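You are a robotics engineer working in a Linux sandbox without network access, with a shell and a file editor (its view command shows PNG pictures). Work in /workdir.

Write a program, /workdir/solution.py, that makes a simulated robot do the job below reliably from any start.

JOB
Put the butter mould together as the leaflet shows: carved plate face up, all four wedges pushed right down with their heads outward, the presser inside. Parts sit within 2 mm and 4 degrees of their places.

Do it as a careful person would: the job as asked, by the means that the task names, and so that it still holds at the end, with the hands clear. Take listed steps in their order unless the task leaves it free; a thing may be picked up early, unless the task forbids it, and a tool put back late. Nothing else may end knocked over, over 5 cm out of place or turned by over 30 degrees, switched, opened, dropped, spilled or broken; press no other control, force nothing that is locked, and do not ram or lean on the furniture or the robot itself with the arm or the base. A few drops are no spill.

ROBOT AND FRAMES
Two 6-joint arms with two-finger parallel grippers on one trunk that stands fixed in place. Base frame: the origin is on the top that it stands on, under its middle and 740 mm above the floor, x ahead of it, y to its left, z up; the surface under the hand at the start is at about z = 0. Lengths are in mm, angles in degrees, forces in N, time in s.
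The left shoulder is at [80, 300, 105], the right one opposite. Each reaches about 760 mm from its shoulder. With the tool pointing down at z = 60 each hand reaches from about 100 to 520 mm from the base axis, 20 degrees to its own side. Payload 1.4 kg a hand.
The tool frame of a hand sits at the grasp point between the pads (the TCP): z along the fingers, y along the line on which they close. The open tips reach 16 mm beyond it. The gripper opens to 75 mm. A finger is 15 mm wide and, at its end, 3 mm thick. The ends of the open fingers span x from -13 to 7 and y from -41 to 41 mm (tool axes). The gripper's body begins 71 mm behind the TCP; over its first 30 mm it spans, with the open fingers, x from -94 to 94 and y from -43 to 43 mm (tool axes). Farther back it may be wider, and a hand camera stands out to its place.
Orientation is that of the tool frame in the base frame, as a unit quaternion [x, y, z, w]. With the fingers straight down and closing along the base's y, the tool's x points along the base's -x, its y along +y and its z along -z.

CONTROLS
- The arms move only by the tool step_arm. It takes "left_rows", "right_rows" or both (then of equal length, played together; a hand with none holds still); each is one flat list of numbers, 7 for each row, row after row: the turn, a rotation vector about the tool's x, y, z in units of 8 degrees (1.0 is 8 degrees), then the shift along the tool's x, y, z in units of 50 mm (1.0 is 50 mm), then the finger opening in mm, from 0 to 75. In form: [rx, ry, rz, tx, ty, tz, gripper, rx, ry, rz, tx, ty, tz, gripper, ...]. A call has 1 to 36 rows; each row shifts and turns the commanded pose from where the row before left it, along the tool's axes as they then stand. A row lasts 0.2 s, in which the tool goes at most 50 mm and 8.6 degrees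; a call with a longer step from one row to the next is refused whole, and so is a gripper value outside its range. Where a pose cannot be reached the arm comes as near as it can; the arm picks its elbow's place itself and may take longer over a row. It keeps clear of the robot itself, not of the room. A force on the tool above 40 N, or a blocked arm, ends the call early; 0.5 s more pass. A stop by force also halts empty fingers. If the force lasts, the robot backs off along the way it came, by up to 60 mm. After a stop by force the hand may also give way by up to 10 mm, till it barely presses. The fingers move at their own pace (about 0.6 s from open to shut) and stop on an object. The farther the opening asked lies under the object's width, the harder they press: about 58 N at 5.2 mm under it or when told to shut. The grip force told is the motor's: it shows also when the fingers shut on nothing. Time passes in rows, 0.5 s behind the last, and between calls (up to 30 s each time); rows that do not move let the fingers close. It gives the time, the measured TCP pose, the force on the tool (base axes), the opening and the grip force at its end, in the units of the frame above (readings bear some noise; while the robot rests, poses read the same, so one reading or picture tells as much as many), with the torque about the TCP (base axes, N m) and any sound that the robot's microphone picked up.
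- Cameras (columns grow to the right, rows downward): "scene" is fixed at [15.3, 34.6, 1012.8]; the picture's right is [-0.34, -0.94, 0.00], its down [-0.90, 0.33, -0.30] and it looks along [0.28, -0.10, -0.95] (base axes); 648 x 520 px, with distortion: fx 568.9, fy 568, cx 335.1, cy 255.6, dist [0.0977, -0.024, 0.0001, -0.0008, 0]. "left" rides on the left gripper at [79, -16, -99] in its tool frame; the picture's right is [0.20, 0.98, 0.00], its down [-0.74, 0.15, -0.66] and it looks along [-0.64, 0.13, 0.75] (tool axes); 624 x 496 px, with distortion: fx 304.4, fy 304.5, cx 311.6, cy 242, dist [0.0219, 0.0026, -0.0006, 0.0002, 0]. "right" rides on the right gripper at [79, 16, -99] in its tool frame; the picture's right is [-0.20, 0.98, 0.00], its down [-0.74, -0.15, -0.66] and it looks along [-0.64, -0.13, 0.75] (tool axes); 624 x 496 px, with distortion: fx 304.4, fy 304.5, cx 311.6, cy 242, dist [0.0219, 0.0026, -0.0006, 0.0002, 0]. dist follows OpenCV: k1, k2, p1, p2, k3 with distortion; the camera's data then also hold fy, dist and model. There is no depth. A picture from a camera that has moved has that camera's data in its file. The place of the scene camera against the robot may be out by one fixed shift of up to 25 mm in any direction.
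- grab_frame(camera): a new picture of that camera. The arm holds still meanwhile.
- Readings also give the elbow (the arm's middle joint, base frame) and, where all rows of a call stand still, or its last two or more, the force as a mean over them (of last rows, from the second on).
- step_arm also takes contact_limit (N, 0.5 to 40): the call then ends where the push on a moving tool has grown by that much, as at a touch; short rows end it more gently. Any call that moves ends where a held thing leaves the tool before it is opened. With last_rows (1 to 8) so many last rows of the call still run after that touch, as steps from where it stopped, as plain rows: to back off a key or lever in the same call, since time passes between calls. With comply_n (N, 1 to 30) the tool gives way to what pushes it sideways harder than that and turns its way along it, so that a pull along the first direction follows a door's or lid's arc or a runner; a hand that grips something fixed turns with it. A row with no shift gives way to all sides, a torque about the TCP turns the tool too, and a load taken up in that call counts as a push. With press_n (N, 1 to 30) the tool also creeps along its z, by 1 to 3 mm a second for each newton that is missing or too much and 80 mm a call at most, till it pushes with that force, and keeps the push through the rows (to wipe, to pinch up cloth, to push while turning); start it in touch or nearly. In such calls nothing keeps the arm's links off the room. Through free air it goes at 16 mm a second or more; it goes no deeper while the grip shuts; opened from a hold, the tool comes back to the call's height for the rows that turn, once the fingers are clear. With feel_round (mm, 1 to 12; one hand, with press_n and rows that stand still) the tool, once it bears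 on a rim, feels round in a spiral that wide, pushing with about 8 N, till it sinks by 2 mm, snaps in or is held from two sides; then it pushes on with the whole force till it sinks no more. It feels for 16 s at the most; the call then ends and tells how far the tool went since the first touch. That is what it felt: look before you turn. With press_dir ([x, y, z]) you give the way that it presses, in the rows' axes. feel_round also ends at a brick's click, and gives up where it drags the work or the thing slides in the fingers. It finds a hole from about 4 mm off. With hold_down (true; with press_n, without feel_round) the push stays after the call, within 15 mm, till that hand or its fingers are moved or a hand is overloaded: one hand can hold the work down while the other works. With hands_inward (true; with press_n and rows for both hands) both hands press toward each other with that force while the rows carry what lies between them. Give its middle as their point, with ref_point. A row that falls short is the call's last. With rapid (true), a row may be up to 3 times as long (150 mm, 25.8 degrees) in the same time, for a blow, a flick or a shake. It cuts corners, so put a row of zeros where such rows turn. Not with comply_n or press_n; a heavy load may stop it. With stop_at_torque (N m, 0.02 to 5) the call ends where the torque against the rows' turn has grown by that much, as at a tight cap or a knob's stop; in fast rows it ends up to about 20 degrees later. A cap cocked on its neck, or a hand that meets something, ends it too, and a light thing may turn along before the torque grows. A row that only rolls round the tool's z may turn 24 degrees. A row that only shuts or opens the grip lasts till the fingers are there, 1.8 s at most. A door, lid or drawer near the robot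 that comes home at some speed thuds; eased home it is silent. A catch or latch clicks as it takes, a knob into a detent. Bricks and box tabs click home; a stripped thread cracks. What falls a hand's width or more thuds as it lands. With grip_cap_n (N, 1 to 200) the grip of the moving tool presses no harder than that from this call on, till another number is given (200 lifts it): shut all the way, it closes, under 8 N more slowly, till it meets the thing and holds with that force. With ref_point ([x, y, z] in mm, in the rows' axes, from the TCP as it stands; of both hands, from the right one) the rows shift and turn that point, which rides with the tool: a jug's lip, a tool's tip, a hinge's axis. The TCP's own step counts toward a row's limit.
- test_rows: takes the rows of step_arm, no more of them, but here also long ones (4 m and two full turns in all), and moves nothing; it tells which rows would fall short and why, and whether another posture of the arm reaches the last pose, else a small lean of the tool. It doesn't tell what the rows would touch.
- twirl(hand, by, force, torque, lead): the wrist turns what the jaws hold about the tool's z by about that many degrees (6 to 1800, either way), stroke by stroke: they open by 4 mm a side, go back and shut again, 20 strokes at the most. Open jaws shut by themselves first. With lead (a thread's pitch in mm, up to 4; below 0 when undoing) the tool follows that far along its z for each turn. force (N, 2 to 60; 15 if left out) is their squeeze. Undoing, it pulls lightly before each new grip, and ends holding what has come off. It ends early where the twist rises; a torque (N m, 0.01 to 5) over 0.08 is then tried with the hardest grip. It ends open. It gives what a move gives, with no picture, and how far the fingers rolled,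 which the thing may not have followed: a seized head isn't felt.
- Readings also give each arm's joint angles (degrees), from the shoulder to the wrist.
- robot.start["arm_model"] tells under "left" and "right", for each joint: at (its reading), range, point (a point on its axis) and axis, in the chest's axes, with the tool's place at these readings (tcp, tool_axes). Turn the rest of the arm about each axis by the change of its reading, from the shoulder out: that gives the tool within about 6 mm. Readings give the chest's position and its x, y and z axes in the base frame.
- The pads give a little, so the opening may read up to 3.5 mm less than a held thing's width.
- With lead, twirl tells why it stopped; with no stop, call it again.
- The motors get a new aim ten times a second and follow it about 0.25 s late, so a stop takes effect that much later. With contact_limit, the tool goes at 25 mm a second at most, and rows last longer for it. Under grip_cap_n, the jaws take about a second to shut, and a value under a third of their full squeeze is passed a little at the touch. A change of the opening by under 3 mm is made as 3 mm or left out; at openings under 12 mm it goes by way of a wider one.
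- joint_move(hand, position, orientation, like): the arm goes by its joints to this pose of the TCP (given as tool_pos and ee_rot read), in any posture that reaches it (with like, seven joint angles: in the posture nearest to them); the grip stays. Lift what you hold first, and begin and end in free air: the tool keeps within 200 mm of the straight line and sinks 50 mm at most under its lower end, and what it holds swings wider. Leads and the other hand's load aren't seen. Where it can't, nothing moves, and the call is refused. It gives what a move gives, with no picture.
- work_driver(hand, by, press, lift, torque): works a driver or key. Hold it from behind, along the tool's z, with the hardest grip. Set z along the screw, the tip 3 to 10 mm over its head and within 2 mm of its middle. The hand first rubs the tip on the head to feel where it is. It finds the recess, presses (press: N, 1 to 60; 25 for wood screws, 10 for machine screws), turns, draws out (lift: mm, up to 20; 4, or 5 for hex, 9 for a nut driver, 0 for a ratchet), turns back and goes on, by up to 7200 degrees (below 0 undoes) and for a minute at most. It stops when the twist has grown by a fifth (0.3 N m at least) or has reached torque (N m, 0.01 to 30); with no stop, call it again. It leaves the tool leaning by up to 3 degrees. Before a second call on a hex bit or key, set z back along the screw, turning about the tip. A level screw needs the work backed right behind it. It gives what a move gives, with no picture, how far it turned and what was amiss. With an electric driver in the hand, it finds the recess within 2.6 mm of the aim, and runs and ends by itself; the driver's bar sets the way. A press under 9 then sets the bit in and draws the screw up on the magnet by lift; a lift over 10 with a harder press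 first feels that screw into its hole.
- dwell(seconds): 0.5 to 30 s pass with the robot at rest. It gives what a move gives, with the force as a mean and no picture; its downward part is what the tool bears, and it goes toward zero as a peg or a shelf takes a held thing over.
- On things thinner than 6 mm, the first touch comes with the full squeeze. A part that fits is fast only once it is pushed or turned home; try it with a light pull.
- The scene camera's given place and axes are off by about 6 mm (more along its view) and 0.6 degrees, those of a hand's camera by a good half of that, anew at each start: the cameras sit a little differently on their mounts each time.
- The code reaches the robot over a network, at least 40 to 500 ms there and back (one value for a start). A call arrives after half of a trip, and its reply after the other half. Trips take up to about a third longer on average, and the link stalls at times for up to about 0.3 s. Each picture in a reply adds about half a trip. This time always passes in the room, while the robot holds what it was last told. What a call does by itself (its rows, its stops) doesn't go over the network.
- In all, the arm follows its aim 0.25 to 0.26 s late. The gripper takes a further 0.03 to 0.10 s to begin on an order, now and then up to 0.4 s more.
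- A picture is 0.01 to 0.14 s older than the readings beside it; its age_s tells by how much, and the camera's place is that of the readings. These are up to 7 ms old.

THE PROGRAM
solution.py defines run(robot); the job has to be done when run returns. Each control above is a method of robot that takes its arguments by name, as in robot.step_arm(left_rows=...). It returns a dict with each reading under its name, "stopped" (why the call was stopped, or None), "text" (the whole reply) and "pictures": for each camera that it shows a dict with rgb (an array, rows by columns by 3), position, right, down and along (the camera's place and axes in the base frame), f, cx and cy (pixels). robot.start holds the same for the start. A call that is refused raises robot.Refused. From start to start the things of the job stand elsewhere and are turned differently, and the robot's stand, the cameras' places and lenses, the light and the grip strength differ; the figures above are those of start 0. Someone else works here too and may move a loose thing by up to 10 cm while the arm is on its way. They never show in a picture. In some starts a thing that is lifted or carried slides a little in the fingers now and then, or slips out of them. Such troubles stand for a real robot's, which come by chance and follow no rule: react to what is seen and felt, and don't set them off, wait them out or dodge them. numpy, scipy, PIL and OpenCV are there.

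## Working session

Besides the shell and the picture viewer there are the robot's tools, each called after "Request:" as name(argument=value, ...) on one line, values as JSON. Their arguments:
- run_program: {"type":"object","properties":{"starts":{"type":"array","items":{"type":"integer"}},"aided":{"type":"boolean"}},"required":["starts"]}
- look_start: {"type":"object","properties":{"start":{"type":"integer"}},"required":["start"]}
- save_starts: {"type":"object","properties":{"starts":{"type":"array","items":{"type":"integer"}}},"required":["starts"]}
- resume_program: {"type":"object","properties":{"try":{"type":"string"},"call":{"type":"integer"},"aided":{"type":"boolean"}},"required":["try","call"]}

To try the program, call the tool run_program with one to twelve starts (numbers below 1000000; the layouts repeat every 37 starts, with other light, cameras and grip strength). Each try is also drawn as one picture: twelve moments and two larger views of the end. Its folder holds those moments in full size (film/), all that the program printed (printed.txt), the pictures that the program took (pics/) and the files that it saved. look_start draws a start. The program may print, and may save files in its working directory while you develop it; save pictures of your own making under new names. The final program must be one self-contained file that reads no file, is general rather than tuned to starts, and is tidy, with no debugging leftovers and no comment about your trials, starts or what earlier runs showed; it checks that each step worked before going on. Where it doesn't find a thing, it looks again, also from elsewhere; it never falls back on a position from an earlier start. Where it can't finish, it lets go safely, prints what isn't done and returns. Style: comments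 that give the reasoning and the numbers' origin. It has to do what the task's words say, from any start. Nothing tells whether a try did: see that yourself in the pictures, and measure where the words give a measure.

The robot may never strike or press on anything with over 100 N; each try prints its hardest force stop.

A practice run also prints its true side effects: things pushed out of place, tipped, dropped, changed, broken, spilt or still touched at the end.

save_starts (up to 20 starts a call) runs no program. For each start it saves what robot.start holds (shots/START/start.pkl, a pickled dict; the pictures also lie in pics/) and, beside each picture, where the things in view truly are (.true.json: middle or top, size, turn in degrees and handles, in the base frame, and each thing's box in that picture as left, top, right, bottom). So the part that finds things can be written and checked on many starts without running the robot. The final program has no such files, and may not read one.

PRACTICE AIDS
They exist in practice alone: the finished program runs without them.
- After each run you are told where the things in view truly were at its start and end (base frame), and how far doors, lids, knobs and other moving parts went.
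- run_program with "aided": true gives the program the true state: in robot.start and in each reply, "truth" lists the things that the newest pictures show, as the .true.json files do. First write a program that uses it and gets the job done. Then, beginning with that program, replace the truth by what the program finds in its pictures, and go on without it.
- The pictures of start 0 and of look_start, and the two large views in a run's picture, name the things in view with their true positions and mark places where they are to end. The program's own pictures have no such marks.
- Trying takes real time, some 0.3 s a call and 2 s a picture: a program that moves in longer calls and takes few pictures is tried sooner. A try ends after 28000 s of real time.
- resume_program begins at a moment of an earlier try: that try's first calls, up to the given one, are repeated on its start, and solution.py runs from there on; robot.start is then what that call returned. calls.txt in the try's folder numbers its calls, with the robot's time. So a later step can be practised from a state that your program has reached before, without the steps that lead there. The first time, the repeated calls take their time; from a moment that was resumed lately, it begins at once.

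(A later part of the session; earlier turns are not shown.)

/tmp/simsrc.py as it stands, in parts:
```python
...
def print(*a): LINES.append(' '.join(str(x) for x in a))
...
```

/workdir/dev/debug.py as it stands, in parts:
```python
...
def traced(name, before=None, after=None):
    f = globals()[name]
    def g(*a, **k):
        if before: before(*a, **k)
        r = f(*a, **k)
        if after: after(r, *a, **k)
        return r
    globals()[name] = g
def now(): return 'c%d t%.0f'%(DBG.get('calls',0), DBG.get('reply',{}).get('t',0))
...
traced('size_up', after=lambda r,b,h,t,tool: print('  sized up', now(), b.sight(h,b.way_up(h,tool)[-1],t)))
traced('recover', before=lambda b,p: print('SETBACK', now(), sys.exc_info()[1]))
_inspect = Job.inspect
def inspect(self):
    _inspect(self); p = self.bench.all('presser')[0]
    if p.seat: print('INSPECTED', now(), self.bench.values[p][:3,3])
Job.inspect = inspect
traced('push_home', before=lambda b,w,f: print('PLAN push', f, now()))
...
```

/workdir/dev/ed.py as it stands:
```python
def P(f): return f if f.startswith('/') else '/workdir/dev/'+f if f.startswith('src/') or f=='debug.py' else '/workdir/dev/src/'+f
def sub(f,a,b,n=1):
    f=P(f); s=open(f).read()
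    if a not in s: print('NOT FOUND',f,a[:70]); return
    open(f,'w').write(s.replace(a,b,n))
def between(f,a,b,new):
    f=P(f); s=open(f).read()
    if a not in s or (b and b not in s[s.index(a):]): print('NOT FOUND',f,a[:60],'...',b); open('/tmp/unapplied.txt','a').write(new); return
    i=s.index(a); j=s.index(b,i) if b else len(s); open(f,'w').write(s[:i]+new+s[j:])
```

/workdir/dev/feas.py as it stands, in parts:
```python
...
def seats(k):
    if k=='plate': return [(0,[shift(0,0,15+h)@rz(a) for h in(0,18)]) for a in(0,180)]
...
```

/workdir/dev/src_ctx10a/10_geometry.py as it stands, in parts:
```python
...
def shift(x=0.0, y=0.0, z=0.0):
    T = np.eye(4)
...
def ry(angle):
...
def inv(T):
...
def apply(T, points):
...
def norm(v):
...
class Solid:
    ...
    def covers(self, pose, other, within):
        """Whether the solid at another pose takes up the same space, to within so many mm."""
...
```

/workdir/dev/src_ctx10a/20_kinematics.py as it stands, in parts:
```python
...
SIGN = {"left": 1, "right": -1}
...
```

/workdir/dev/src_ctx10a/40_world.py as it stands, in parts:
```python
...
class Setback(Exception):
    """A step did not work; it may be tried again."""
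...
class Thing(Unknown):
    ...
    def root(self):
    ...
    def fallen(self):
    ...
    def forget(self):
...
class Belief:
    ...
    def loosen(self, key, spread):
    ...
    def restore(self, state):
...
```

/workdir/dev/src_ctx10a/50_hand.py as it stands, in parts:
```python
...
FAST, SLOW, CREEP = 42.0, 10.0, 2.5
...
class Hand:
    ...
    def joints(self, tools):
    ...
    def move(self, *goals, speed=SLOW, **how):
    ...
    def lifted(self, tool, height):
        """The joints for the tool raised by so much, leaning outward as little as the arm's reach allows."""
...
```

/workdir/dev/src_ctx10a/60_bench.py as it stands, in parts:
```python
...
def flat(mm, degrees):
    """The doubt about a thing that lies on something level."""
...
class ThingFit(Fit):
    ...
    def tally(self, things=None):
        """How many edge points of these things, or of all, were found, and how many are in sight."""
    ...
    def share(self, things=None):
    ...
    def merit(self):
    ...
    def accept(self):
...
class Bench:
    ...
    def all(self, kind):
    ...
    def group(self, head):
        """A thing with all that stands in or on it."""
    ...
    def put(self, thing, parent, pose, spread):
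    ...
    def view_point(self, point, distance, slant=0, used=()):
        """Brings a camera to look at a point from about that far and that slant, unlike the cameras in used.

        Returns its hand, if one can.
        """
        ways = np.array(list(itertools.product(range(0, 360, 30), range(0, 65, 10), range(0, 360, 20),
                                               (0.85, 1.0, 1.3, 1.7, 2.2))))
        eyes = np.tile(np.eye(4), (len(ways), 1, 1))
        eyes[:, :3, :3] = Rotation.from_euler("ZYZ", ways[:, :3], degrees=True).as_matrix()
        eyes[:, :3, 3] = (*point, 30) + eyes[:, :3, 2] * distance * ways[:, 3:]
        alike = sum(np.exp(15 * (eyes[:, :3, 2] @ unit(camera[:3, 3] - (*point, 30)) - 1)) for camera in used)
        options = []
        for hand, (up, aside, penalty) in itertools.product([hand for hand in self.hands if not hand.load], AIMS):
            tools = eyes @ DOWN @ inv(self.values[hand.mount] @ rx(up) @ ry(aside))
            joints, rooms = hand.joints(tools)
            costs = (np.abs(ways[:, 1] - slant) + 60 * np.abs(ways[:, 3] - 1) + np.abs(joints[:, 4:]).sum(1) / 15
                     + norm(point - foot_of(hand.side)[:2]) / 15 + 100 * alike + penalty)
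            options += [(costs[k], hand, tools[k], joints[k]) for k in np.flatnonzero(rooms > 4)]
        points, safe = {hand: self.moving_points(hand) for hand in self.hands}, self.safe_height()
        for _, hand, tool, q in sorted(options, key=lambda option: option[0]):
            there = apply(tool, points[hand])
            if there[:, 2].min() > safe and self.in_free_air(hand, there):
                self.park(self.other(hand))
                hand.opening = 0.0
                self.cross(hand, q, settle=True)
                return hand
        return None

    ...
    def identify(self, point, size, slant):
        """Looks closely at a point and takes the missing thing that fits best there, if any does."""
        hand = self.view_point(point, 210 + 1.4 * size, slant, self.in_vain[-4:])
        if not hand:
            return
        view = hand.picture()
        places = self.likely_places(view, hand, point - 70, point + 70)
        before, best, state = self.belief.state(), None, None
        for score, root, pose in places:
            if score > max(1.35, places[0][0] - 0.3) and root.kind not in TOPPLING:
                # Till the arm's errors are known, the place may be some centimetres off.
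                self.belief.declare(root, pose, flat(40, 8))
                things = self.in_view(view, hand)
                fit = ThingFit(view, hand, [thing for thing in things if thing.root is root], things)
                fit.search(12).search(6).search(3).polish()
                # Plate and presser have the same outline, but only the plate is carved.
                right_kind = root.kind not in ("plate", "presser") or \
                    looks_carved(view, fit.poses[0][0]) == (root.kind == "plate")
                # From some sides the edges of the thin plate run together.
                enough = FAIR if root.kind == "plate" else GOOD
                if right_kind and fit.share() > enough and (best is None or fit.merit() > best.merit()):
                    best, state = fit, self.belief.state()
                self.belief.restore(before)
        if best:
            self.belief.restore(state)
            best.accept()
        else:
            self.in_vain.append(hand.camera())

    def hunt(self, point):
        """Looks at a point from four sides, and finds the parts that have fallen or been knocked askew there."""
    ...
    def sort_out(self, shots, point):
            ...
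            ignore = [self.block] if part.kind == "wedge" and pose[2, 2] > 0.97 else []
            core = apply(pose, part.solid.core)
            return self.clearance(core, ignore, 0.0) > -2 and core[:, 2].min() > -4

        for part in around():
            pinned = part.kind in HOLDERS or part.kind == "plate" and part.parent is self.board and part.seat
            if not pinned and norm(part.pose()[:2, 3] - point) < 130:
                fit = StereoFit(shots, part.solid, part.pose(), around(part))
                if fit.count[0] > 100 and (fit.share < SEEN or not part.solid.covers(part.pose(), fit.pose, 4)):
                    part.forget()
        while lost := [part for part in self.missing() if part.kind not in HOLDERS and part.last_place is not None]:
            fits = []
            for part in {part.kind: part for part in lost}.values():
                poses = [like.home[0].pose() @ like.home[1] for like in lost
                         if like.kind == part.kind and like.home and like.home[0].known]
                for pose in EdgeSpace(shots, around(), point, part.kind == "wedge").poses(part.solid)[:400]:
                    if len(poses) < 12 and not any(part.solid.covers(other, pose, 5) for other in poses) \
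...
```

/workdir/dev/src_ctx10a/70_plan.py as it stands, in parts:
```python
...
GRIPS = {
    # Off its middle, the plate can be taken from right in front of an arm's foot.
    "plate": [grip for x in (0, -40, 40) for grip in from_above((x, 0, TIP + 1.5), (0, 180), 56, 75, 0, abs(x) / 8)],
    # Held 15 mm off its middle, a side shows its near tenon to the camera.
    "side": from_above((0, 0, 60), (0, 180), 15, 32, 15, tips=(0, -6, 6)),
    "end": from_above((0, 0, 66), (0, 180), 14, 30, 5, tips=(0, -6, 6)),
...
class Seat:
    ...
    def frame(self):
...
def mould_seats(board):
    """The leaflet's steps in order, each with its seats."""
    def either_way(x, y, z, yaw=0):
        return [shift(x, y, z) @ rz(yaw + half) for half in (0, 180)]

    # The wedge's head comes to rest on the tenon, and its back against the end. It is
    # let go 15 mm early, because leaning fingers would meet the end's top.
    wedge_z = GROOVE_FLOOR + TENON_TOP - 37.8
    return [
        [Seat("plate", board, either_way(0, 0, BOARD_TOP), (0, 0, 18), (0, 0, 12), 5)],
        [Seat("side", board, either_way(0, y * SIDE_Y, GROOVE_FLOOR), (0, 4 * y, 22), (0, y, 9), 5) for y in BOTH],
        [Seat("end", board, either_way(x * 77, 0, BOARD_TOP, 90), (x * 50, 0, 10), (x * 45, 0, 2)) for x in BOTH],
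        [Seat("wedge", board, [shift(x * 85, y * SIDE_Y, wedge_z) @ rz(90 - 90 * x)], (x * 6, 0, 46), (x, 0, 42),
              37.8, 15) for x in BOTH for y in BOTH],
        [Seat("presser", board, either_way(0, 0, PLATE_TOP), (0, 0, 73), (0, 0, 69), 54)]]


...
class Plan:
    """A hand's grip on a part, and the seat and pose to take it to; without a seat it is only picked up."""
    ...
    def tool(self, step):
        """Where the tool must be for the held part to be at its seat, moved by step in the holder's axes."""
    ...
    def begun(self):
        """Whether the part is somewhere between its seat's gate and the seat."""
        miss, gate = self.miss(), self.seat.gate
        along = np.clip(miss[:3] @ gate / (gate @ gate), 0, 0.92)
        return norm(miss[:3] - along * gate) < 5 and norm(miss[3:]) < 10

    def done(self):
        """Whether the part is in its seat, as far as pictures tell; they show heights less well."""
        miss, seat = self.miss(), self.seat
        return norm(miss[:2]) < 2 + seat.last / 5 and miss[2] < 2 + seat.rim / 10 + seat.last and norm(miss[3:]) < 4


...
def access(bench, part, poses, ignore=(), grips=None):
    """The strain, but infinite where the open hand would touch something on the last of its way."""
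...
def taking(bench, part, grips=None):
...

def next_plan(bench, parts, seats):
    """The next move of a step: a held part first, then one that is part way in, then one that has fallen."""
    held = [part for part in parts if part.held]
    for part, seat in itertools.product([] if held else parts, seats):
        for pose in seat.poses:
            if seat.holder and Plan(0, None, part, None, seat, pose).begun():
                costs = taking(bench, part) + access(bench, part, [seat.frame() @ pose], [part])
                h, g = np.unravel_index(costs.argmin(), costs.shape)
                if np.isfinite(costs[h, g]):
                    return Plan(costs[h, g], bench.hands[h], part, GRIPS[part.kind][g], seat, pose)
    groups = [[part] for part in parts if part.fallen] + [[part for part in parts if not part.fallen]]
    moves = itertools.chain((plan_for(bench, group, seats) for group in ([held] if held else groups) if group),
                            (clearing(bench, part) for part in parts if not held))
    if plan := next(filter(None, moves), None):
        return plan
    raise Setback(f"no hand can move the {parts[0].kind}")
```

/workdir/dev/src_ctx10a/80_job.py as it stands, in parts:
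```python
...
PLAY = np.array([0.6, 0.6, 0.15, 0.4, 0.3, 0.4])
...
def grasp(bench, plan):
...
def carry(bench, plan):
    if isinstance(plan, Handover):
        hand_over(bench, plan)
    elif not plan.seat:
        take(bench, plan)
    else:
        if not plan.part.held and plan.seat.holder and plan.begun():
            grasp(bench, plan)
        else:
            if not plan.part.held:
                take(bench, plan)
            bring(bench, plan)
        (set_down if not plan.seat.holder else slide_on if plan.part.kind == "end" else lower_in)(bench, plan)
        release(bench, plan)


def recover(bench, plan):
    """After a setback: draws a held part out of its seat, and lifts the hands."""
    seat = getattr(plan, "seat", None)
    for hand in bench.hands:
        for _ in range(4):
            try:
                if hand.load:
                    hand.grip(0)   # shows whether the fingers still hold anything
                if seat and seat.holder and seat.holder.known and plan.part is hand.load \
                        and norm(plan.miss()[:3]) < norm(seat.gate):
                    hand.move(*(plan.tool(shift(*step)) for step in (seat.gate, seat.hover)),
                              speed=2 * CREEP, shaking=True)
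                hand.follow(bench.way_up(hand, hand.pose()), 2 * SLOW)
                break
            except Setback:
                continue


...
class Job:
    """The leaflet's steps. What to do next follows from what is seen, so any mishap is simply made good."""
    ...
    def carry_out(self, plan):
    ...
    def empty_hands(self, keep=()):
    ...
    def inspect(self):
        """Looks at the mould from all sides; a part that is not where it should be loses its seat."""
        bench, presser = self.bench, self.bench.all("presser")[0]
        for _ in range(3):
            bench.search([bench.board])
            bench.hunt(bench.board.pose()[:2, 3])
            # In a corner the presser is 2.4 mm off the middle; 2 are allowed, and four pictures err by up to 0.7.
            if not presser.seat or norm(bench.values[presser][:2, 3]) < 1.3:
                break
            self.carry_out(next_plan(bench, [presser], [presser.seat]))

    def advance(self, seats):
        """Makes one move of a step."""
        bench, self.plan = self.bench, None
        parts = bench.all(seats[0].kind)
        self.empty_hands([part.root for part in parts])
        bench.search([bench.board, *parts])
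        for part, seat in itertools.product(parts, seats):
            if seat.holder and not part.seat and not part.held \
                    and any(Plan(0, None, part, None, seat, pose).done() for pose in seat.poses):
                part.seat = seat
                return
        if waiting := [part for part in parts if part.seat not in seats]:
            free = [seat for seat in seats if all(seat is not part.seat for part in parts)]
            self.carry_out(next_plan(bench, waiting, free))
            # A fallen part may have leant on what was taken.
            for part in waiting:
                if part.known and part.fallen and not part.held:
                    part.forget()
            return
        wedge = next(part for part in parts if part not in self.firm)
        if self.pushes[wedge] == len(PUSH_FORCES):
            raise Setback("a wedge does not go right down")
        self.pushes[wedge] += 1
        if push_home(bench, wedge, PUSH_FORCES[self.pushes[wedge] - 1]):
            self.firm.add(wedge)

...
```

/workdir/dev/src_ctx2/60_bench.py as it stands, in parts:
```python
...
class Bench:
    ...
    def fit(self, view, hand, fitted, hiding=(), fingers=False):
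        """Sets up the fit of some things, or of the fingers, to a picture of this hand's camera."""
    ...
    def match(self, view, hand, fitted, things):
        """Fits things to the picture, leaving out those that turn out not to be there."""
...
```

```bash
cd /workdir && cat > dev/rubs.py <<'E'
import glob,re,sys,numpy as np
np.set_printoptions(suppress=True,precision=2,linewidth=200)
runs=[d for d in sorted(glob.glob('/workdir/runs/0*')) if int(d.split('/')[-1][:3]) in eval(sys.argv[1])]
A=[]
for d in runs:
    try: lines=open(d+'/debug.txt').read().split('\n')
    except: continue
    cur=None
    for l in lines:
        m=re.match(r'PLAN c\d+ t\d+ (\w+) (\w+) .* to (\w+) \[(.*)\]',l)
        if m:
            cur=dict(d=d.split('/')[-1],kind=m.group(1),seat=np.array(m.group(4).split(),float),low=[],rubs=0,fail=False,circ=[]) if m.group(3)=='board' else None
            if cur: A.append(cur)
        if l.startswith('PLAN push') or l.startswith('PICK'): cur=None
        if not cur: continue
        m=re.match(r'    lower_in \[(.*)\]',l)
        if m and not cur['rubs']: cur['low'].append(np.array(m.group(1).split(),float))
        m=re.match(r'  circled \[(.*?)\]',l)
        if m: cur['circ'].append(np.array(m.group(1).split(),float))
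        if l.startswith('rub'): cur['rubs']+=1
        if l.startswith('SETBACK') and ('go in' in l or 'beside' in l): cur['fail']=True
for kind in ('plate','side','wedge','presser'):
    B=[a for a in A if a['kind']==kind and len(a['low'])>1]
    print(kind,len(B),'rubs',np.bincount([a['rubs'] for a in B]),'fail',sum(a['fail'] for a in B))
    for a in B:
        if a['rubs'] and len(sys.argv)>2 and kind in sys.argv[2]:
            s=np.r_[np.sign(a['seat'][:2]+1e-9),1]
            print('  ',a['d'],a['fail'],*(v[:3]*s for v in (a['low'][0],a['low'][-1])),'|',*(v[:3]*s for v in a['circ']))
    if kind in('side','wedge'):
        v=np.array([np.r_[a['low'][0][:2],a['low'][1][:2]]*np.tile(np.sign(a['seat'][:2]+1e-9),2) for a in B]); print('   first/second xy mean',v.mean(0),'sd',v.std(0))
E
python3 dev/rubs.py "(22,23,24,29,31,32,33)" side,wedge,presser,plate
```

```text
plate 52 rubs [52] fail 0
side 110 rubs [82 18  8  1  1] fail 3
   022_start0 False [ 0.94 -0.02 10.81] [-0.69  1.26  5.56] | [-1.41  0.39  3.97]
   022_start0 False [ 3.6  -0.28  6.14] [ 2.53 -0.77 11.23] | [ 2.73 -0.74 11.85]
   022_start3 True [ 2.2   1.22 10.19] [1.73 1.22 9.15] | [-0.99 -0.17  4.22] [-1.67 -0.18  2.96] [-2.3  -0.2   3.13] [-1.8  -0.41  4.43]
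   022_start3 False [0.4  1.56 9.24] [0.65 0.52 5.58] | [-0.65 -0.1   1.4 ]
   022_start36 False [-0.13  1.27  8.16] [0.34 0.36 2.7 ] | [1.2  0.   2.78] [0.12 0.71 3.18] [1.06 0.49 2.49]
   022_start4 False [-0.81  2.26  7.94] [1.46 0.64 6.5 ] | [ 0.81 -0.74  3.1 ]
   022_start5 False [0.56 1.82 8.6 ] [ 0.89 -0.56  2.73] | [-0.65 -0.87 -0.49]
   023_start13 False [-0.35  0.62  8.39] [1.5  2.31 4.88] | [0.56 1.62 4.93] [-0.64  0.    1.41]
   023_start13 False [0.04 1.14 8.4 ] [ 2.37 -0.9   3.81] | [ 1.35 -1.27  3.78] [-1.07 -0.24  0.78]
   023_start14 False [0.39 0.88 8.79] [0.64 0.22 4.03] | [-1.45 -0.33  0.24]
   023_start15 False [-0.81  1.24 10.67] [-0.73  1.05  4.53] | [-0.55 -0.5   0.76]
   023_start9 False [-0.36  1.68  9.19] [ 0.52 -1.1   4.34] | [ 0.01 -0.35  0.27]
   023_start9 False [0.45 1.07 8.08] [-1.56  0.49  3.96] | [-0.1   0.12  0.33]
   024_start16 False [ 0.49  1.53 10.37] [-0.02  1.88  4.78] | [ 0.48 -0.2   0.83]
   024_start23 False [-0.4   1.4   8.09] [3.28 2.71 5.09] | [-0.03  1.98  5.02] [-0.77 -0.09  3.53]
   029_start1 False [-0.61  0.95  7.96] [-0.47 -1.    6.05] | [0.31 0.4  2.05]
   029_start1 False [-1.39 -0.06  8.76] [-2.17  2.33  3.27] | [0.19 1.17 0.21]
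   029_start1000 False [-0.21  0.4   9.55] [-1.29  1.34  4.  ] | [0.27 0.62 1.28]
   029_start38 False [-0.39  0.84  8.34] [-0.38 -1.07  4.28] | [-0.78  1.   -0.27]
   029_start38 False [-0.75  1.08  7.87] [-0.43  1.3   5.1 ] | [-2.66  4.25  6.92] [-0.8  -0.57  1.49]
   031_start3 False [0.17 0.65 9.31] [-1.73  2.59  4.08] | [-2.92  2.4   4.63] [-0.64 -0.25  0.01]
   033_start2003 False [0.53 0.92 8.2 ] [-0.73  0.52  4.8 ] | [ 0.01 -0.27  2.33]
   033_start2005 False [0.5  1.2  8.77] [1.65 1.03 4.79] | [-0.36  0.1   0.48]
   033_start2020 False [-0.2   1.23  9.42] [ 1.07 -0.55  2.84] | [-0.07 -0.38  0.04]
   033_start2021 False [1.64 0.82 9.75] [-0.23  0.35  5.41] | [-1.24  0.    1.2 ]
   033_start2022 True [0.86 1.36 9.28] [-0.    1.91  4.12] | [-0.92  4.76  4.68] [-0.96  7.35  5.34]
   033_start2022 True [-0.08  1.11  9.28] [-0.71  1.32  4.89] | [-1.72  2.32  5.16] [-1.22  5.46  5.09]
   033_start2022 False [0.27 1.07 8.76] [0.75 1.78 4.81] | [-1.94  3.51  5.11] [-2.52 -0.89  1.08]
   first/second xy mean [0.13 0.96 0.04 0.25] sd [0.7  0.5  0.86 0.81]
wedge 197 rubs [180   2   8   2   5] fail 4
   022_start0 False [ 0.9  -0.69 41.65] [-0.58 -0.73 36.62] | [-0.04 -0.78 36.89] [-0.48 -3.43 37.1 ] [ 0.69 -3.53 37.24] [ 1.29  0.27 32.17]
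   022_start0 False [ 0.62 -0.22 42.58] [ 0.35  0.89 38.05] | [ 1.2   3.18 38.64] [ 0.15  2.75 38.31] [ 0.74  2.22 38.86] [ 3.29 -0.34 32.4 ]
   022_start35 False [ 1.13 -0.53 41.92] [ 0.72  1.28 38.11] | [-0.18  1.   37.63] [-0.27  2.35 38.18] [-0.43  1.29 38.22] [ 1.25 -0.59 34.7 ]
   022_start5 False [ 1.    0.16 41.41] [ 2.36  1.94 38.39] | [ 2.34  2.22 38.42] [ 0.78  0.76 34.38]
   023_start11 True [ 1.14  0.3  42.3 ] [ 0.56  1.96 37.98] | [ 0.09  2.34 37.89] [-0.41  1.47 37.56] [ 0.72  3.91 37.79] [ 1.49 -0.22 37.98]
   023_start11 True [ 0.75 -0.43 42.2 ] [ 0.66  2.03 37.44] | [ 1.24  2.07 34.65] [ 2.1   2.95 30.47]
   023_start11 False [ 2.62 -0.57 41.04] [-0.22  3.44 37.18] | [ 0.13  3.59 37.32] [ 0.45 -1.63 33.16] [ 0.83  0.58 22.5 ]
   023_start11 False [ 0.84 -0.96 41.84] [ 2.97 -2.94 37.04] | [ 4.02 -1.39 37.29] [ 1.54  1.38 29.26]
   023_start14 False [ 1.88  0.31 43.71] [ 2.2   0.67 37.92] | [ 2.86  1.53 38.02] [ 0.39 -0.48 30.83]
   023_start14 False [ 1.41  0.59 42.  ] [ 1.44 -1.94 38.08] | [ 3.1  -2.2  38.17] [-0.12 -0.91 31.  ]
   023_start14 False [ 0.79  0.8  43.45] [ 0.31 -0.9  39.36] | [ 0.7   0.06 39.39]
   024_start16 False [ 0.6  -0.34 42.99] [ 0.87 -1.1  38.44] | [ 0.64 -0.7  38.66] [ 0.53  0.83 34.02]
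   024_start28 False [ 1.66  0.45 42.75] [ 0.31  0.68 38.91] | [ 0.91  1.8  38.88] [ 0.73 -0.9  35.47]
   029_start1074 False [ 2.55  0.04 40.98] [ 0.35 -1.67 37.23] | [ 1.41  0.2  34.6 ]
   031_start29 False [ 1.07  0.9  43.12] [ 0.52  2.54 37.73] | [ 1.46  2.82 38.32] [ 1.48  0.48 34.58]
   033_start2002 False [ 1.3  -0.15 40.82] [ 0.45 -1.96 35.98] | [ 0.81 -1.18 36.1 ] [ 1.68 -0.69 36.49] [ 0.27  1.14 32.54]
   033_start2019 True [ 1.18  1.06 42.95] [-0.25  0.38 38.47] | [ 0.01  0.21 38.78] [ 0.19  0.2  39.06] [ 0.48  0.61 39.43] [ 0.49  4.1  38.86]
   first/second xy mean [ 1.19 -0.03  0.99  0.01] sd [0.67 0.56 0.87 0.7 ]
presser 75 rubs [75] fail 0
```

```bash
cd /workdir && python3 - <<'E'
import glob,re,numpy as np
runs=[d for d in sorted(glob.glob('runs/0[23]*')) if int(d[5:8]) in (22,23,24,29,31,32,33)]
S={}
for d in runs:
    try: lines=open(d+'/debug.txt').read().split('\n')
    except: continue
    for i,l in enumerate(lines):
        if l.startswith('  HUNT') and lines[i+1].startswith('INSPECTED'):
            for k,c,s in re.findall(r'(\w+) (\d+)/([\d.]+)',l): S.setdefault(k,[]).append((int(c),float(s),d[5:]))
for k,v in S.items():
    s=np.array([x[1] for x in v]);print(k,len(v),np.percentile(s,[0,2,10,50]).round(2),sorted(v,key=lambda x:x[1])[:4])
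E
grep -h "FORGET" runs/03[123]*/debug.txt | awk '{print $4}' | sort | uniq -c; grep -B3 -A1 "FORGET c159" runs/033_start2022/debug.txt | cut -c1-330;  grep -B1 -A2 "FORGET c69" runs/033_start2020/debug.txt | cut -c1-400; grep -A1 "FORGET c12" runs/033_start2003/debug.txt runs/031_start17/debug.txt | cut -c1-300
```

```text
sid 85 [0.75 0.78 0.81 0.85] [(535, 0.75, '033_start2022'), (428, 0.77, '023_start15'), (560, 0.79, '024_start16'), (498, 0.79, '033_start2007')]
end 84 [0.74 0.84 0.86 0.9 ] [(562, 0.74, '029_start1074'), (482, 0.83, '033_start2003'), (462, 0.84, '024_start28'), (429, 0.84, '029_start1074')]
wed 168 [0.78 0.83 0.85 0.91] [(180, 0.78, '032_start6'), (167, 0.81, '033_start2025'), (111, 0.83, '023_start13'), (153, 0.83, '024_start16')]
pre 42 [0.73 0.76 0.8  0.85] [(500, 0.73, '033_start2022'), (341, 0.77, '029_start1074'), (273, 0.8, '029_start1074'), (338, 0.8, '031_start1074')]
      1 block
      6 board
      9 end
      6 plate
      4 presser
      3 rack
      7 side
      1 wedge
  look 56 l call 153 (0.7s) REJ boa 170/0.59 pla 4/0.25 sid 50/0.84 end 198/0.85 end 174/0.86 rac 656/0.80 | end 198/0.85 end 174/0.87 rac 659/0.80 | boa 169/0.59 pla 4/0.25 sid 50/0.86 | REJ boa 172/0.60 pla 4/0.25 sid 49/0.86
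  look 57 l call 155 (0.7s) REJ boa 128/0.58 pla 1/0.00 sid 5/0.60 end 215/0.80 end 154/0.90 rac 675/0.80 | end 212/0.80 end 155/0.89 rac 674/0.80 | boa 130/0.59 pla 1/0.00 sid 4/0.75 | REJ boa 128/0.49 pla 1/0.00 sid 4/0.75
  grasped gap 13.4 err [-1.14  0.   -0.45  0.   -0.2   0.  ]
FORGET c159 t330 board [311.86 -25.67   0.  ]
  look 58 l call 159 (0.8s) REJ boa 143/0.46 pla 2/0.50 sid 18/0.78 end 190/0.87 rac 741/0.78 | end 190/0.87 rac 739/0.78 | REJ boa 143/0.46 pla 2/0.50 sid 18/0.72 | REJ boa 146/0.53 pla 2/0.50 sid 18/0.78 | end 141/0.82 | REJ end 141/0.84 | REJ end 143/0.84
runs/033_start2003/debug.txt:FORGET c12 t46 board [237.57 363.68   0.  ]
runs/033_start2003/debug.txt-  look 6 l call 12 (0.3s) REJ boa 86/0.38 wed 55/0.89 wed 59/0.75 wed 54/0.81 wed 54/0.81 blo 108/0.94 pre 48/0.96 | wed 54/0.93 wed 60/0.80 wed 53/0.81 wed 56/0.82 blo 107/0.95 pre 49/0.92 | REJ boa 93/0.54 | REJ boa 92/0.55
--
runs/031_start17/debug.txt:FORGET c12 t43 plate [291.25 -32.7    0.  ]
runs/031_start17/debug.txt-  look 6 l call 12 (0.3s) REJ pla 50/0.52 wed 54/0.85 wed 51/0.88 wed 36/0.92 blo 59/0.95 | wed 54/0.87 wed 52/0.90 wed 36/0.92 blo 57/0.95 | REJ pla 52/0.56 | REJ pla 42/0.67
```

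```bash
cd /workdir && cat dev/ed.py && python3 - <<'E'
import sys; sys.path.insert(0,'/workdir/dev')
from ed import *
# done(): highest corner
sub('70_plan.py','''        miss, seat = self.miss(), self.seat
        return norm(miss[:2]) < 2 + seat.last / 5 and miss[2] < 2 + seat.rim / 10 + seat.last and norm(miss[3:]) < 4
''','''        miss, seat, corners = self.miss(), self.seat, self.part.solid.corners
        rise = (apply(inv(seat.frame()) @ self.part.pose(), corners) - apply(self.pose, corners))[:, 2].max()
        return norm(miss[:2]) < 2 + seat.last / 5 and rise < 3 + seat.rim / 10 + seat.last and norm(miss[3:]) < 4
''')
sub('70_plan.py','''        """Whether the part is somewhere between its seat's gate and the seat."""
        miss, gate = self.miss(), self.seat.gate
        along = np.clip(miss[:3] @ gate / (gate @ gate), 0, 0.92)
        return norm(miss[:3] - along * gate) < 5 and norm(miss[3:]) < 10
''','''        """Whether the part is between its seat's gate and the seat. Out of a shallow seat it is better lifted."""
        miss, gate = self.miss(), self.seat.gate
        along = np.clip(miss[:3] @ gate / (gate @ gate), 0, 0.92)
        return norm(gate) > 20 and norm(miss[:3] - along * gate) < 5 and norm(miss[3:]) < 10
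''')
sub('70_plan.py','(0, 4 * y, 22), (0, y, 9), 5)','(0, 4 * y, 22), (0, 0, 9), 5)')
sub('70_plan.py','''def next_plan(bench, parts, seats):
    """The next move of a step: a held part first, then one that is part way in, then one that has fallen."""
    held = [part for part in parts if part.held]
    for part, seat in itertools.product([] if held else parts, seats):
        for pose in seat.poses:
            if seat.holder and Plan(0, None, part, None, seat, pose).begun():
                costs = taking(bench, part) + access(bench, part, [seat.frame() @ pose], [part])
                h, g = np.unravel_index(costs.argmin(), costs.shape)
                if np.isfinite(costs[h, g]):
                    return Plan(costs[h, g], bench.hands[h], part, GRIPS[part.kind][g], seat, pose)
''','''def part_way_in(bench, parts, seats):
    """A plan to take hold of one of these parts that is in one of these seats, or part way in; or None."""
    for part, seat in itertools.product(parts, seats):
        for pose in seat.poses:
            if part.parent is bench.board and Plan(0, None, part, None, seat, pose).begun():
                costs = taking(bench, part) + access(bench, part, [seat.frame() @ pose], [part])
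                h, g = np.unravel_index(costs.argmin(), costs.shape)
                if np.isfinite(costs[h, g]):
                    return Plan(costs[h, g], bench.hands[h], part, GRIPS[part.kind][g], seat, pose)
    return None


def next_plan(bench, parts, seats):
    """The next move of a step: a held part first, then one that is part way in, then one that has fallen."""
    held = [part for part in parts if part.held]
    if not held and (plan := part_way_in(bench, parts, seats)):
        return plan
''')
sub('80_job.py','''        if not plan.part.held and plan.seat.holder and plan.begun():
''','''        if plan.part.parent is bench.board and plan.begun():
''')
sub('80_job.py','''def recover(bench, plan):
''','''def draw_out(plan):
    plan.hand.move(*(plan.tool(shift(*step)) for step in (plan.seat.gate, plan.seat.hover)),
                   speed=2 * CREEP, shaking=True)


def recover(bench, plan):
''')
sub('80_job.py','''                    hand.move(*(plan.tool(shift(*step)) for step in (seat.gate, seat.hover)),
                              speed=2 * CREEP, shaking=True)
''','''                    draw_out(plan)
''')
sub('80_job.py','''            if not presser.seat or norm''','''            if not presser.seat or norm''')
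sub('80_job.py','''            free = [seat for seat in seats if all(seat is not part.seat for part in parts)]
            self.carry_out(next_plan(bench, waiting, free))
            # A fallen part may have leant on what was taken.
            for part in waiting:
                if part.known and part.fallen and not part.held:
                    part.forget()
            return
''','''            if kind == "side" and self.unlock_sides():
                return
            free = [seat for seat in seats if all(seat is not part.seat for part in parts)]
            self.carry_out(next_plan(bench, waiting, free))
            # A fallen part may have leant on what was taken.
            for part in waiting:
                if part.known and part.fallen and not part.held:
                    part.forget()
            # A side may ride on the end of its groove, or be pushed there by an end; that hardly shows from above.
            if kind in ("side", "end") and self.plan.part.parent is bench.board:
                self.inspect()
            return
''')
sub('80_job.py','''        bench, self.plan = self.bench, None
        parts = bench.all(seats[0].kind)
''','''        bench, kind, self.plan = self.bench, seats[0].kind, None
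        parts = bench.all(kind)
''')
sub('80_job.py','''    def advance(self, seats):
''','''    def unlock_sides(self):
        """Takes an end off again, since a side has to be moved; tells whether there was one."""
        bench = self.bench
        if any(wedge.seat for wedge in bench.all("wedge")):
            raise Setback("a side is out of place, but wedged in")
        self.plan = part_way_in(bench, bench.all("end"), self.steps[2])
        if self.plan:
            grasp(bench, self.plan)
            draw_out(self.plan)
            bench.belief.loosen(bench.board, flat(2.0, 0.7))
            self.empty_hands()
            self.inspect()
        return self.plan is not None

    def advance(self, seats):
''')
# views: keep off the pole
sub('60_bench.py','''            options += [(costs[k], hand, tools[k], joints[k]) for k in np.flatnonzero(rooms > 4)]
''','''            # Turned inward by over 70 degrees, an arm may be held back from the camera pole.
            usable = (rooms > 4) & (SIGN[hand.side] * joints[:, 0] > -70)
            options += [(costs[k], hand, tools[k], joints[k]) for k in np.flatnonzero(usable)]
''')
sub('60_bench.py','''                if right_kind and fit.share() > enough and (best is None or fit.merit() > best.merit()):
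                    best, state = fit, self.belief.state()
                self.belief.restore(before)
        if best:
            self.belief.restore(state)
            best.accept()
        else:
''','''                # What stood on a holder that was lost may have been knocked about.
                found, count = fit.tally([thing for thing in things if thing is root and root.last_place is not None])
                if right_kind and max(fit.share(), found / max(count, 150)) > enough \\
                        and (best is None or fit.merit() > best.merit()):
                    best, state, untidy = fit, self.belief.state(), fit.share() <= enough
                self.belief.restore(before)
        if best:
            self.belief.restore(state)
            best.accept()
            if untidy:
                self.hunt(best.things[0].root.pose()[:2, 3])
        else:
''')
sub('60_bench.py','''        before, best, state = self.belief.state(), None, None
        for score''','''        before, best, state, untidy = self.belief.state(), None, None, False
        for score''')
sub('60_bench.py','part.solid.covers(part.pose(), fit.pose, 4)','part.solid.covers(part.pose(), fit.pose, 3)')
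E
awk 'length>120 {print FILENAME": "FNR}' dev/src/*.py
```

```text
def P(f): return f if f.startswith('/') else '/workdir/dev/'+f if f.startswith('src/') or f=='debug.py' else '/workdir/dev/src/'+f
def sub(f,a,b,n=1):
    f=P(f); s=open(f).read()
    if a not in s: print('NOT FOUND',f,a[:70]); return
    open(f,'w').write(s.replace(a,b,n))
def between(f,a,b,new):
    f=P(f); s=open(f).read()
    if a not in s or (b and b not in s[s.index(a):]): print('NOT FOUND',f,a[:60],'...',b); open('/tmp/unapplied.txt','a').write(new); return
    i=s.index(a); j=s.index(b,i) if b else len(s); open(f,'w').write(s[:i]+new+s[j:])
```

```bash
cd /workdir && python3 - <<'E'
import sys; sys.path.insert(0,'/workdir/dev')
from ed import *
between('80_job.py','''        self.plan = part_way_in(bench, bench.all("end"), self.steps[2])''','''    def advance(''','''        plan = part_way_in(bench, bench.all("end"), self.steps[2])
        if plan:
            self.empty_hands()
            self.plan = plan
            grasp(bench, plan)
            draw_out(plan)
            bench.belief.loosen(bench.board, flat(2.0, 0.7))
            self.inspect()
        return plan is not None

''')
sub('debug.py','''    _inspect(self); p = self.bench.all('presser')[0]
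''','''    _inspect(self); p = self.bench.all('presser')[0]
    print('  inspected', now(), [t.kind[:3] for t in self.bench.things if t.seat])
''')
sub('debug.py',"traced('recover',","traced('draw_out', after=lambda r,p: print('DRAWN OUT', now(), p.part.kind))\ntraced('recover',")
E
cat > dev/ride.py <<'E'

# ===== experiment: the first side is left riding on the end of its groove, unnoticed; on odd starts till an end is on =====
RIDE = dict(n=0, plan=None)
_lower_in, _release, _inspect2 = lower_in, release, Job.inspect
def lower_in(bench, plan):
    if 'rng' not in RIDE:
        RIDE['rng'] = rng = np.random.default_rng(int(bench.robot.start['left_tool_pos'][0]*10))
        RIDE.update(which=int(rng.integers(2))+1, s=int(rng.choice([-1,1])), blind=BLIND)
    RIDE['n'] += plan.part.kind == 'side'
    if plan.part.kind == 'side' and RIDE['n'] == RIDE['which']:
        s, c = RIDE['s'], shift(*plan.pose[:3,3]); tip = c @ ry(-2*s) @ inv(c)
        plan.hand.move(plan.tool(shift(3*s,0,9) @ tip), settle=True)
        plan.hand.move(plan.tool(shift(3*s,0,0) @ tip), speed=CREEP, shaking=True)
        RIDE['plan'] = plan; print('RIDE', now(), s, plan.miss()); return
    _lower_in(bench, plan)
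def release(bench, plan):
    _release(bench, plan)
    if plan is RIDE['plan']:
        print('RIDE noticed by the first look:', plan.part.seat is None)
        bench.put(plan.part, bench.board, plan.pose, PLAY); plan.part.seat = plan.seat
def inspect(self):
    if RIDE.get('blind') and sys._getframe(1).f_code.co_name == 'advance' and self.plan.part.kind == 'side': return
    RIDE['blind'] = False
    _inspect2(self)
Job.inspect = inspect
E
printf '\nBLIND = False\n' > dev/seen.py; printf '\nBLIND = True\n' > dev/blind.py
python3 dev/build.py debug && timeout 550 python3 dev/dry.py 0 | tail -3; python3 dev/build.py debug ride seen
```

```text
INSPECTED c208 t307 [ 0.  0. 27.] / END c209 t310 real 10
t 309.599999999991
```

```bash
cd /workdir && cat dev/dry.py | head -40
```

```text
"""Runs solution.py on an ideal robot without pictures: catches typos and reach errors."""
import sys,pickle,os,numpy as np
from scipy.spatial.transform import Rotation
os.makedirs('/tmp/dry',exist_ok=True)
g={};exec(compile(open('/workdir/solution.py').read(),'/workdir/solution.py','exec'),g)
S=int(sys.argv[1]);start=pickle.load(open(f'/workdir/shots/{S}/start.pkl','rb'));start['truth']=pickle.load(open('/workdir/dev/layouts.pkl','rb'))[S%37]
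os.chdir('/tmp/dry')
class Rb:
    class Refused(Exception): pass
    def __init__(s):
        s.start=start;s.r={k:v for k,v in start.items() if k not in('pictures','truth')};s.r['stopped']=None;s.T={};s.n=0
        for sd in('left','right'):
            T=g['shift'](*start[sd+'_tool_pos']);T[:3,:3]=Rotation.from_quat(start[sd+'_ee_rot']).as_matrix();s.T[sd]=T
        s.M={sd:g['inv'](s.T[sd])@g['View'](start['pictures'][sd]).given for sd in s.T}
    def step_arm(s,**k):
        for sd in s.T:
            for r in np.reshape(k.get(sd+'_rows',[]),(-1,7)):
                assert np.linalg.norm(r[:3])*8<=8.6 and np.linalg.norm(r[3:6])<=1,r
                s.T[sd]=s.T[sd]@g['pose_of'](np.r_[r[3:6]*50,r[:3]*8]);s.r[sd+'_finger_gap']=r[6] or Rb.w;s.r['t']+=.2
                assert g['inverse'](sd,s.T[sd])[1]>-.5,g['inverse'](sd,s.T[sd])
            s.r[sd+'_tool_pos']=list(s.T[sd][:3,3]);s.r[sd+'_ee_rot']=list(Rotation.from_matrix(s.T[sd][:3,:3]).as_quat())
        return dict(s.r)
    def dwell(s,seconds): return dict(s.r)
    def grab_frame(s,camera):
        p=dict(start['pictures'][camera]);C=s.T[camera]@s.M[camera];p.update(rgb=p['rgb']*0,position=C[:3,3],right=C[:3,0],down=C[:3,1],along=C[:3,2])
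        return {'pictures':{camera:p},'stopped':None}

def hunt(self,p): pass
g["Bench"].hunt=hunt
def search(self,wanted):
    if not self.board.known: g['truth_survey'](self,start['truth'])
g['Bench'].search=search
def look(self,hand,doubtful=(),view=None,patient=False): return {}
g['Bench'].look=look
_grasp=g['grasp']
def grasp(b,p):
    Rb.w=p.grip.width; _grasp(b,p)
g['grasp']=grasp
Rb.w=0
r=Rb();g['run'](r);print('t',r.r['t'])
```

Request:
run_program(starts=[2016,2022,2007,2017], aided=true)

```text
start 2016: the program ran to its end; ended at 1948 s after 677 calls; force stops 0; side effects: none; picture: runs/034_start2016/film.png
truly, at the start (base frame, mm): mould board middle [254.0, -39.0, 12.0], turned 20.0 degrees; carved plate middle [266.0, -297.0, 6.0], turned -121.0 degrees; mould side middle [257.0, 250.0, 43.0], turned -113.0 degrees; arched mould end middle [353.0, 210.0, 46.0], turned -23.0 degrees; wedge middle [469.0, -227.0, 43.0], turned -112.0 degrees; wedge middle [455.0, -262.0, 43.0], turned -112.0 degrees; mould side middle [305.0, 230.0, 43.0], turned -113.0 degrees; arched mould end middle [400.0, 189.0, 46.0], turned -23.0 degrees; wedge middle [441.0, -298.0, 43.0], turned -112.0 degrees; wedge middle [426.0, -333.0, 43.0], turned -112.0 degrees; butter presser middle [330.0, -498.0, 42.0], turned -81.0 degrees; wedge block middle [449.0, -277.0, 15.0], turned -112.0 degrees; drying rack middle [329.0, 220.0, 10.0], turned -23.0 degrees; butter mould leaflet middle [673.0, 27.0, 133.0], turned -89.0 degrees
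truly, at the end (base frame, mm): mould board middle [254.0, -39.0, 12.0], turned 20.0 degrees; mould side middle [241.0, -5.0, 46.0], turned 20.0 degrees; arched mould end middle [181.0, -66.0, 54.0], turned -160.0 degrees; wedge middle [152.0, -37.0, 57.0], turned -160.0 degrees; wedge middle [177.0, -107.0, 57.0], turned -159.0 degrees; mould side middle [266.0, -74.0, 46.0], turned -160.0 degrees; arched mould end middle [326.0, -13.0, 54.0], turned -160.0 degrees; wedge middle [355.0, -42.0, 57.0], turned 20.0 degrees; wedge middle [331.0, 27.0, 57.0], turned 20.0 degrees; butter presser middle [254.0, -40.0, 69.0], turned 21.0 degrees; drying rack middle [329.0, 219.0, 10.0], turned -23.0 degrees; wedge block middle [450.0, -278.0, 15.0], turned -112.0 degrees
ced by the first look: False / rub wedge 4 z 36.9 / rub wedge 7 z 37.3 / INSPECTED c676 t1940 [ 0.14 -0.29 27.18] / END c677 t1948 real 1661

start 2022: the program ran to its end; ended at 852 s after 424 calls; force stops 0; side effects: none; picture: runs/034_start2022/film.png
truly, at the start (base frame, mm): mould board middle [310.0, -30.0, 12.0], turned 34.0 degrees; carved plate middle [242.0, -280.0, 6.0], turned -119.0 degrees; mould side middle [350.0, 247.0, 43.0], turned -65.0 degrees; arched mould end middle [444.0, 292.0, 46.0], turned 25.0 degrees; wedge middle [428.0, -215.0, 43.0], turned -89.0 degrees; wedge middle [428.0, -253.0, 43.0], turned -89.0 degrees; mould side middle [397.0, 269.0, 43.0], turned -65.0 degrees; arched mould end middle [491.0, 314.0, 46.0], turned 25.0 degrees; wedge middle [428.0, -291.0, 43.0], turned -89.0 degrees; wedge middle [429.0, -329.0, 43.0], turned -89.0 degrees; butter presser middle [267.0, -467.0, 42.0], turned -18.0 degrees; wedge block middle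 [428.0, -268.0, 15.0], turned -89.0 degrees; drying rack middle [421.0, 281.0, 10.0], turned 25.0 degrees; butter mould leaflet middle [627.0, -121.0, 133.0], turned -94.0 degrees
truly, at the end (base frame, mm): mould board middle [310.0, -30.0, 12.0], turned 34.0 degrees; carved plate middle [310.0, -30.0, 22.0], turned -145.0 degrees; mould side middle [330.0, -60.0, 46.0], turned -146.0 degrees; arched mould end middle [245.0, -74.0, 54.0], turned 35.0 degrees; wedge middle [210.0, -54.0, 57.0], turned -146.0 degrees; wedge middle [252.0, -114.0, 57.0], turned -145.0 degrees; mould side middle [288.0, 0.0, 46.0], turned -146.0 degrees; arched mould end middle [373.0, 13.0, 54.0], turned 34.0 degrees; wedge middle [408.0, -7.0, 57.0], turned 34.0 degrees; wedge middle [367.0, 54.0, 57.0], turned 35.0 degrees; butter presser middle [309.0, -29.0, 69.0], turned 35.0 degrees; drying rack middle [421.0, 280.0, 10.0], turned 25.0 degrees; wedge block middle [429.0, -269.0, 15.0], turned -90.0 degrees
DE noticed by the first look: False / rub side 4 z 4.3 / rub side 7 z 4.2 / INSPECTED c423 t844 [-0.46 -0.81 27.12] / END c424 t852 real 706

start 2007: the program ran to its end; ended at 887 s after 435 calls; force stops 0; side effects: none; picture: runs/034_start2007/film.png
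truly, at the start (base frame, mm): mould board middle [294.0, 143.0, 12.0], turned 26.0 degrees; carved plate middle [193.0, -85.0, 6.0], turned 152.0 degrees; mould side middle [236.0, 419.0, 43.0], turned -90.0 degrees; arched mould end middle [340.0, 419.0, 46.0], turned 0.0 degrees; wedge middle [417.0, -45.0, 43.0], turned -68.0 degrees; wedge middle [431.0, -80.0, 43.0], turned -68.0 degrees; mould side middle [288.0, 419.0, 43.0], turned -90.0 degrees; arched mould end middle [392.0, 419.0, 46.0], turned 0.0 degrees; wedge middle [445.0, -115.0, 43.0], turned -68.0 degrees; wedge middle [459.0, -150.0, 43.0], turned -68.0 degrees; butter presser middle [307.0, -282.0, 42.0], turned 155.0 degrees; drying rack middle [314.0, 419.0, 10.0], turned 0.0 degrees; wedge block middle [437.0, -94.0, 15.0], turned -68.0 degrees
truly, at the end (base frame, mm): mould board middle [294.0, 143.0, 12.0], turned 26.0 degrees; mould side middle [309.0, 110.0, 46.0], turned -154.0 degrees; arched mould end middle [224.0, 109.0, 54.0], turned -154.0 degrees; wedge middle [363.0, 217.0, 57.0], turned 26.0 degrees; wedge middle [192.0, 134.0, 57.0], turned -154.0 degrees; mould side middle [277.0, 176.0, 46.0], turned -154.0 degrees; arched mould end middle [363.0, 176.0, 54.0], turned -154.0 degrees; wedge middle [224.0, 67.0, 57.0], turned -154.0 degrees; wedge middle [395.0, 152.0, 57.0], turned 26.0 degrees; butter presser middle [294.0, 143.0, 69.0], turned -153.0 degrees; drying rack middle [314.0, 419.0, 10.0], turned 0.0 degrees
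7] / LAID c131 t315 side board [304. 113.  48.] tilt 2 / rub side 4 z 3.7 / INSPECTED c434 t880 [ 0.89 -0.34 27.26] / END c435 t887 real 743

start 2017: the program ran to its end; ended at 951 s after 462 calls; force stops 0; side effects: none; picture: runs/034_start2017/film.png
truly, at the start (base frame, mm): mould board middle [270.0, -61.0, 12.0], turned 24.0 degrees; carved plate middle [244.0, -292.0, 6.0], turned 100.0 degrees; mould side middle [336.0, 254.0, 43.0], turned -112.0 degrees; arched mould end middle [432.0, 216.0, 46.0], turned -22.0 degrees; wedge middle [345.0, -240.0, 43.0], turned -75.0 degrees; wedge middle [355.0, -277.0, 43.0], turned -75.0 degrees; mould side middle [384.0, 235.0, 43.0], turned -112.0 degrees; arched mould end middle [481.0, 196.0, 46.0], turned -22.0 degrees; wedge middle [364.0, -313.0, 43.0], turned -75.0 degrees; wedge middle [374.0, -350.0, 43.0], turned -75.0 degrees; butter presser middle [315.0, -540.0, 42.0], turned 130.0 degrees; wedge block middle [359.0, -292.0, 15.0], turned -75.0 degrees; drying rack middle [408.0, 225.0, 10.0], turned -22.0 degrees; butter mould leaflet middle [587.0, -150.0, 133.0], turned -102.0 degrees
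truly, at the end (base frame, mm): mould board middle [270.0, -61.0, 12.0], turned 24.0 degrees; mould side middle [285.0, -94.0, 46.0], turned -156.0 degrees; arched mould end middle [199.0, -92.0, 54.0], turned -156.0 degrees; wedge middle [198.0, -133.0, 57.0], turned -156.0 degrees; wedge middle [168.0, -66.0, 57.0], turned -156.0 degrees; mould side middle [255.0, -27.0, 46.0], turned -156.0 degrees; arched mould end middle [340.0, -29.0, 54.0], turned -156.0 degrees; wedge middle [371.0, -55.0, 57.0], turned 24.0 degrees; wedge middle [342.0, 12.0, 57.0], turned 24.0 degrees; butter presser middle [270.0, -61.0, 69.0], turned -155.0 degrees; wedge block middle [359.0, -291.0, 15.0], turned -76.0 degrees; drying rack middle [408.0, 225.0, 10.0], turned -22.0 degrees
9.93 -540.24    0.  ] / SETBACK c410 t845 the presser is not where it was / INSPECTED c461 t946 [ 0.45 -0.19 27.03] / END c462 t951 real 774
```

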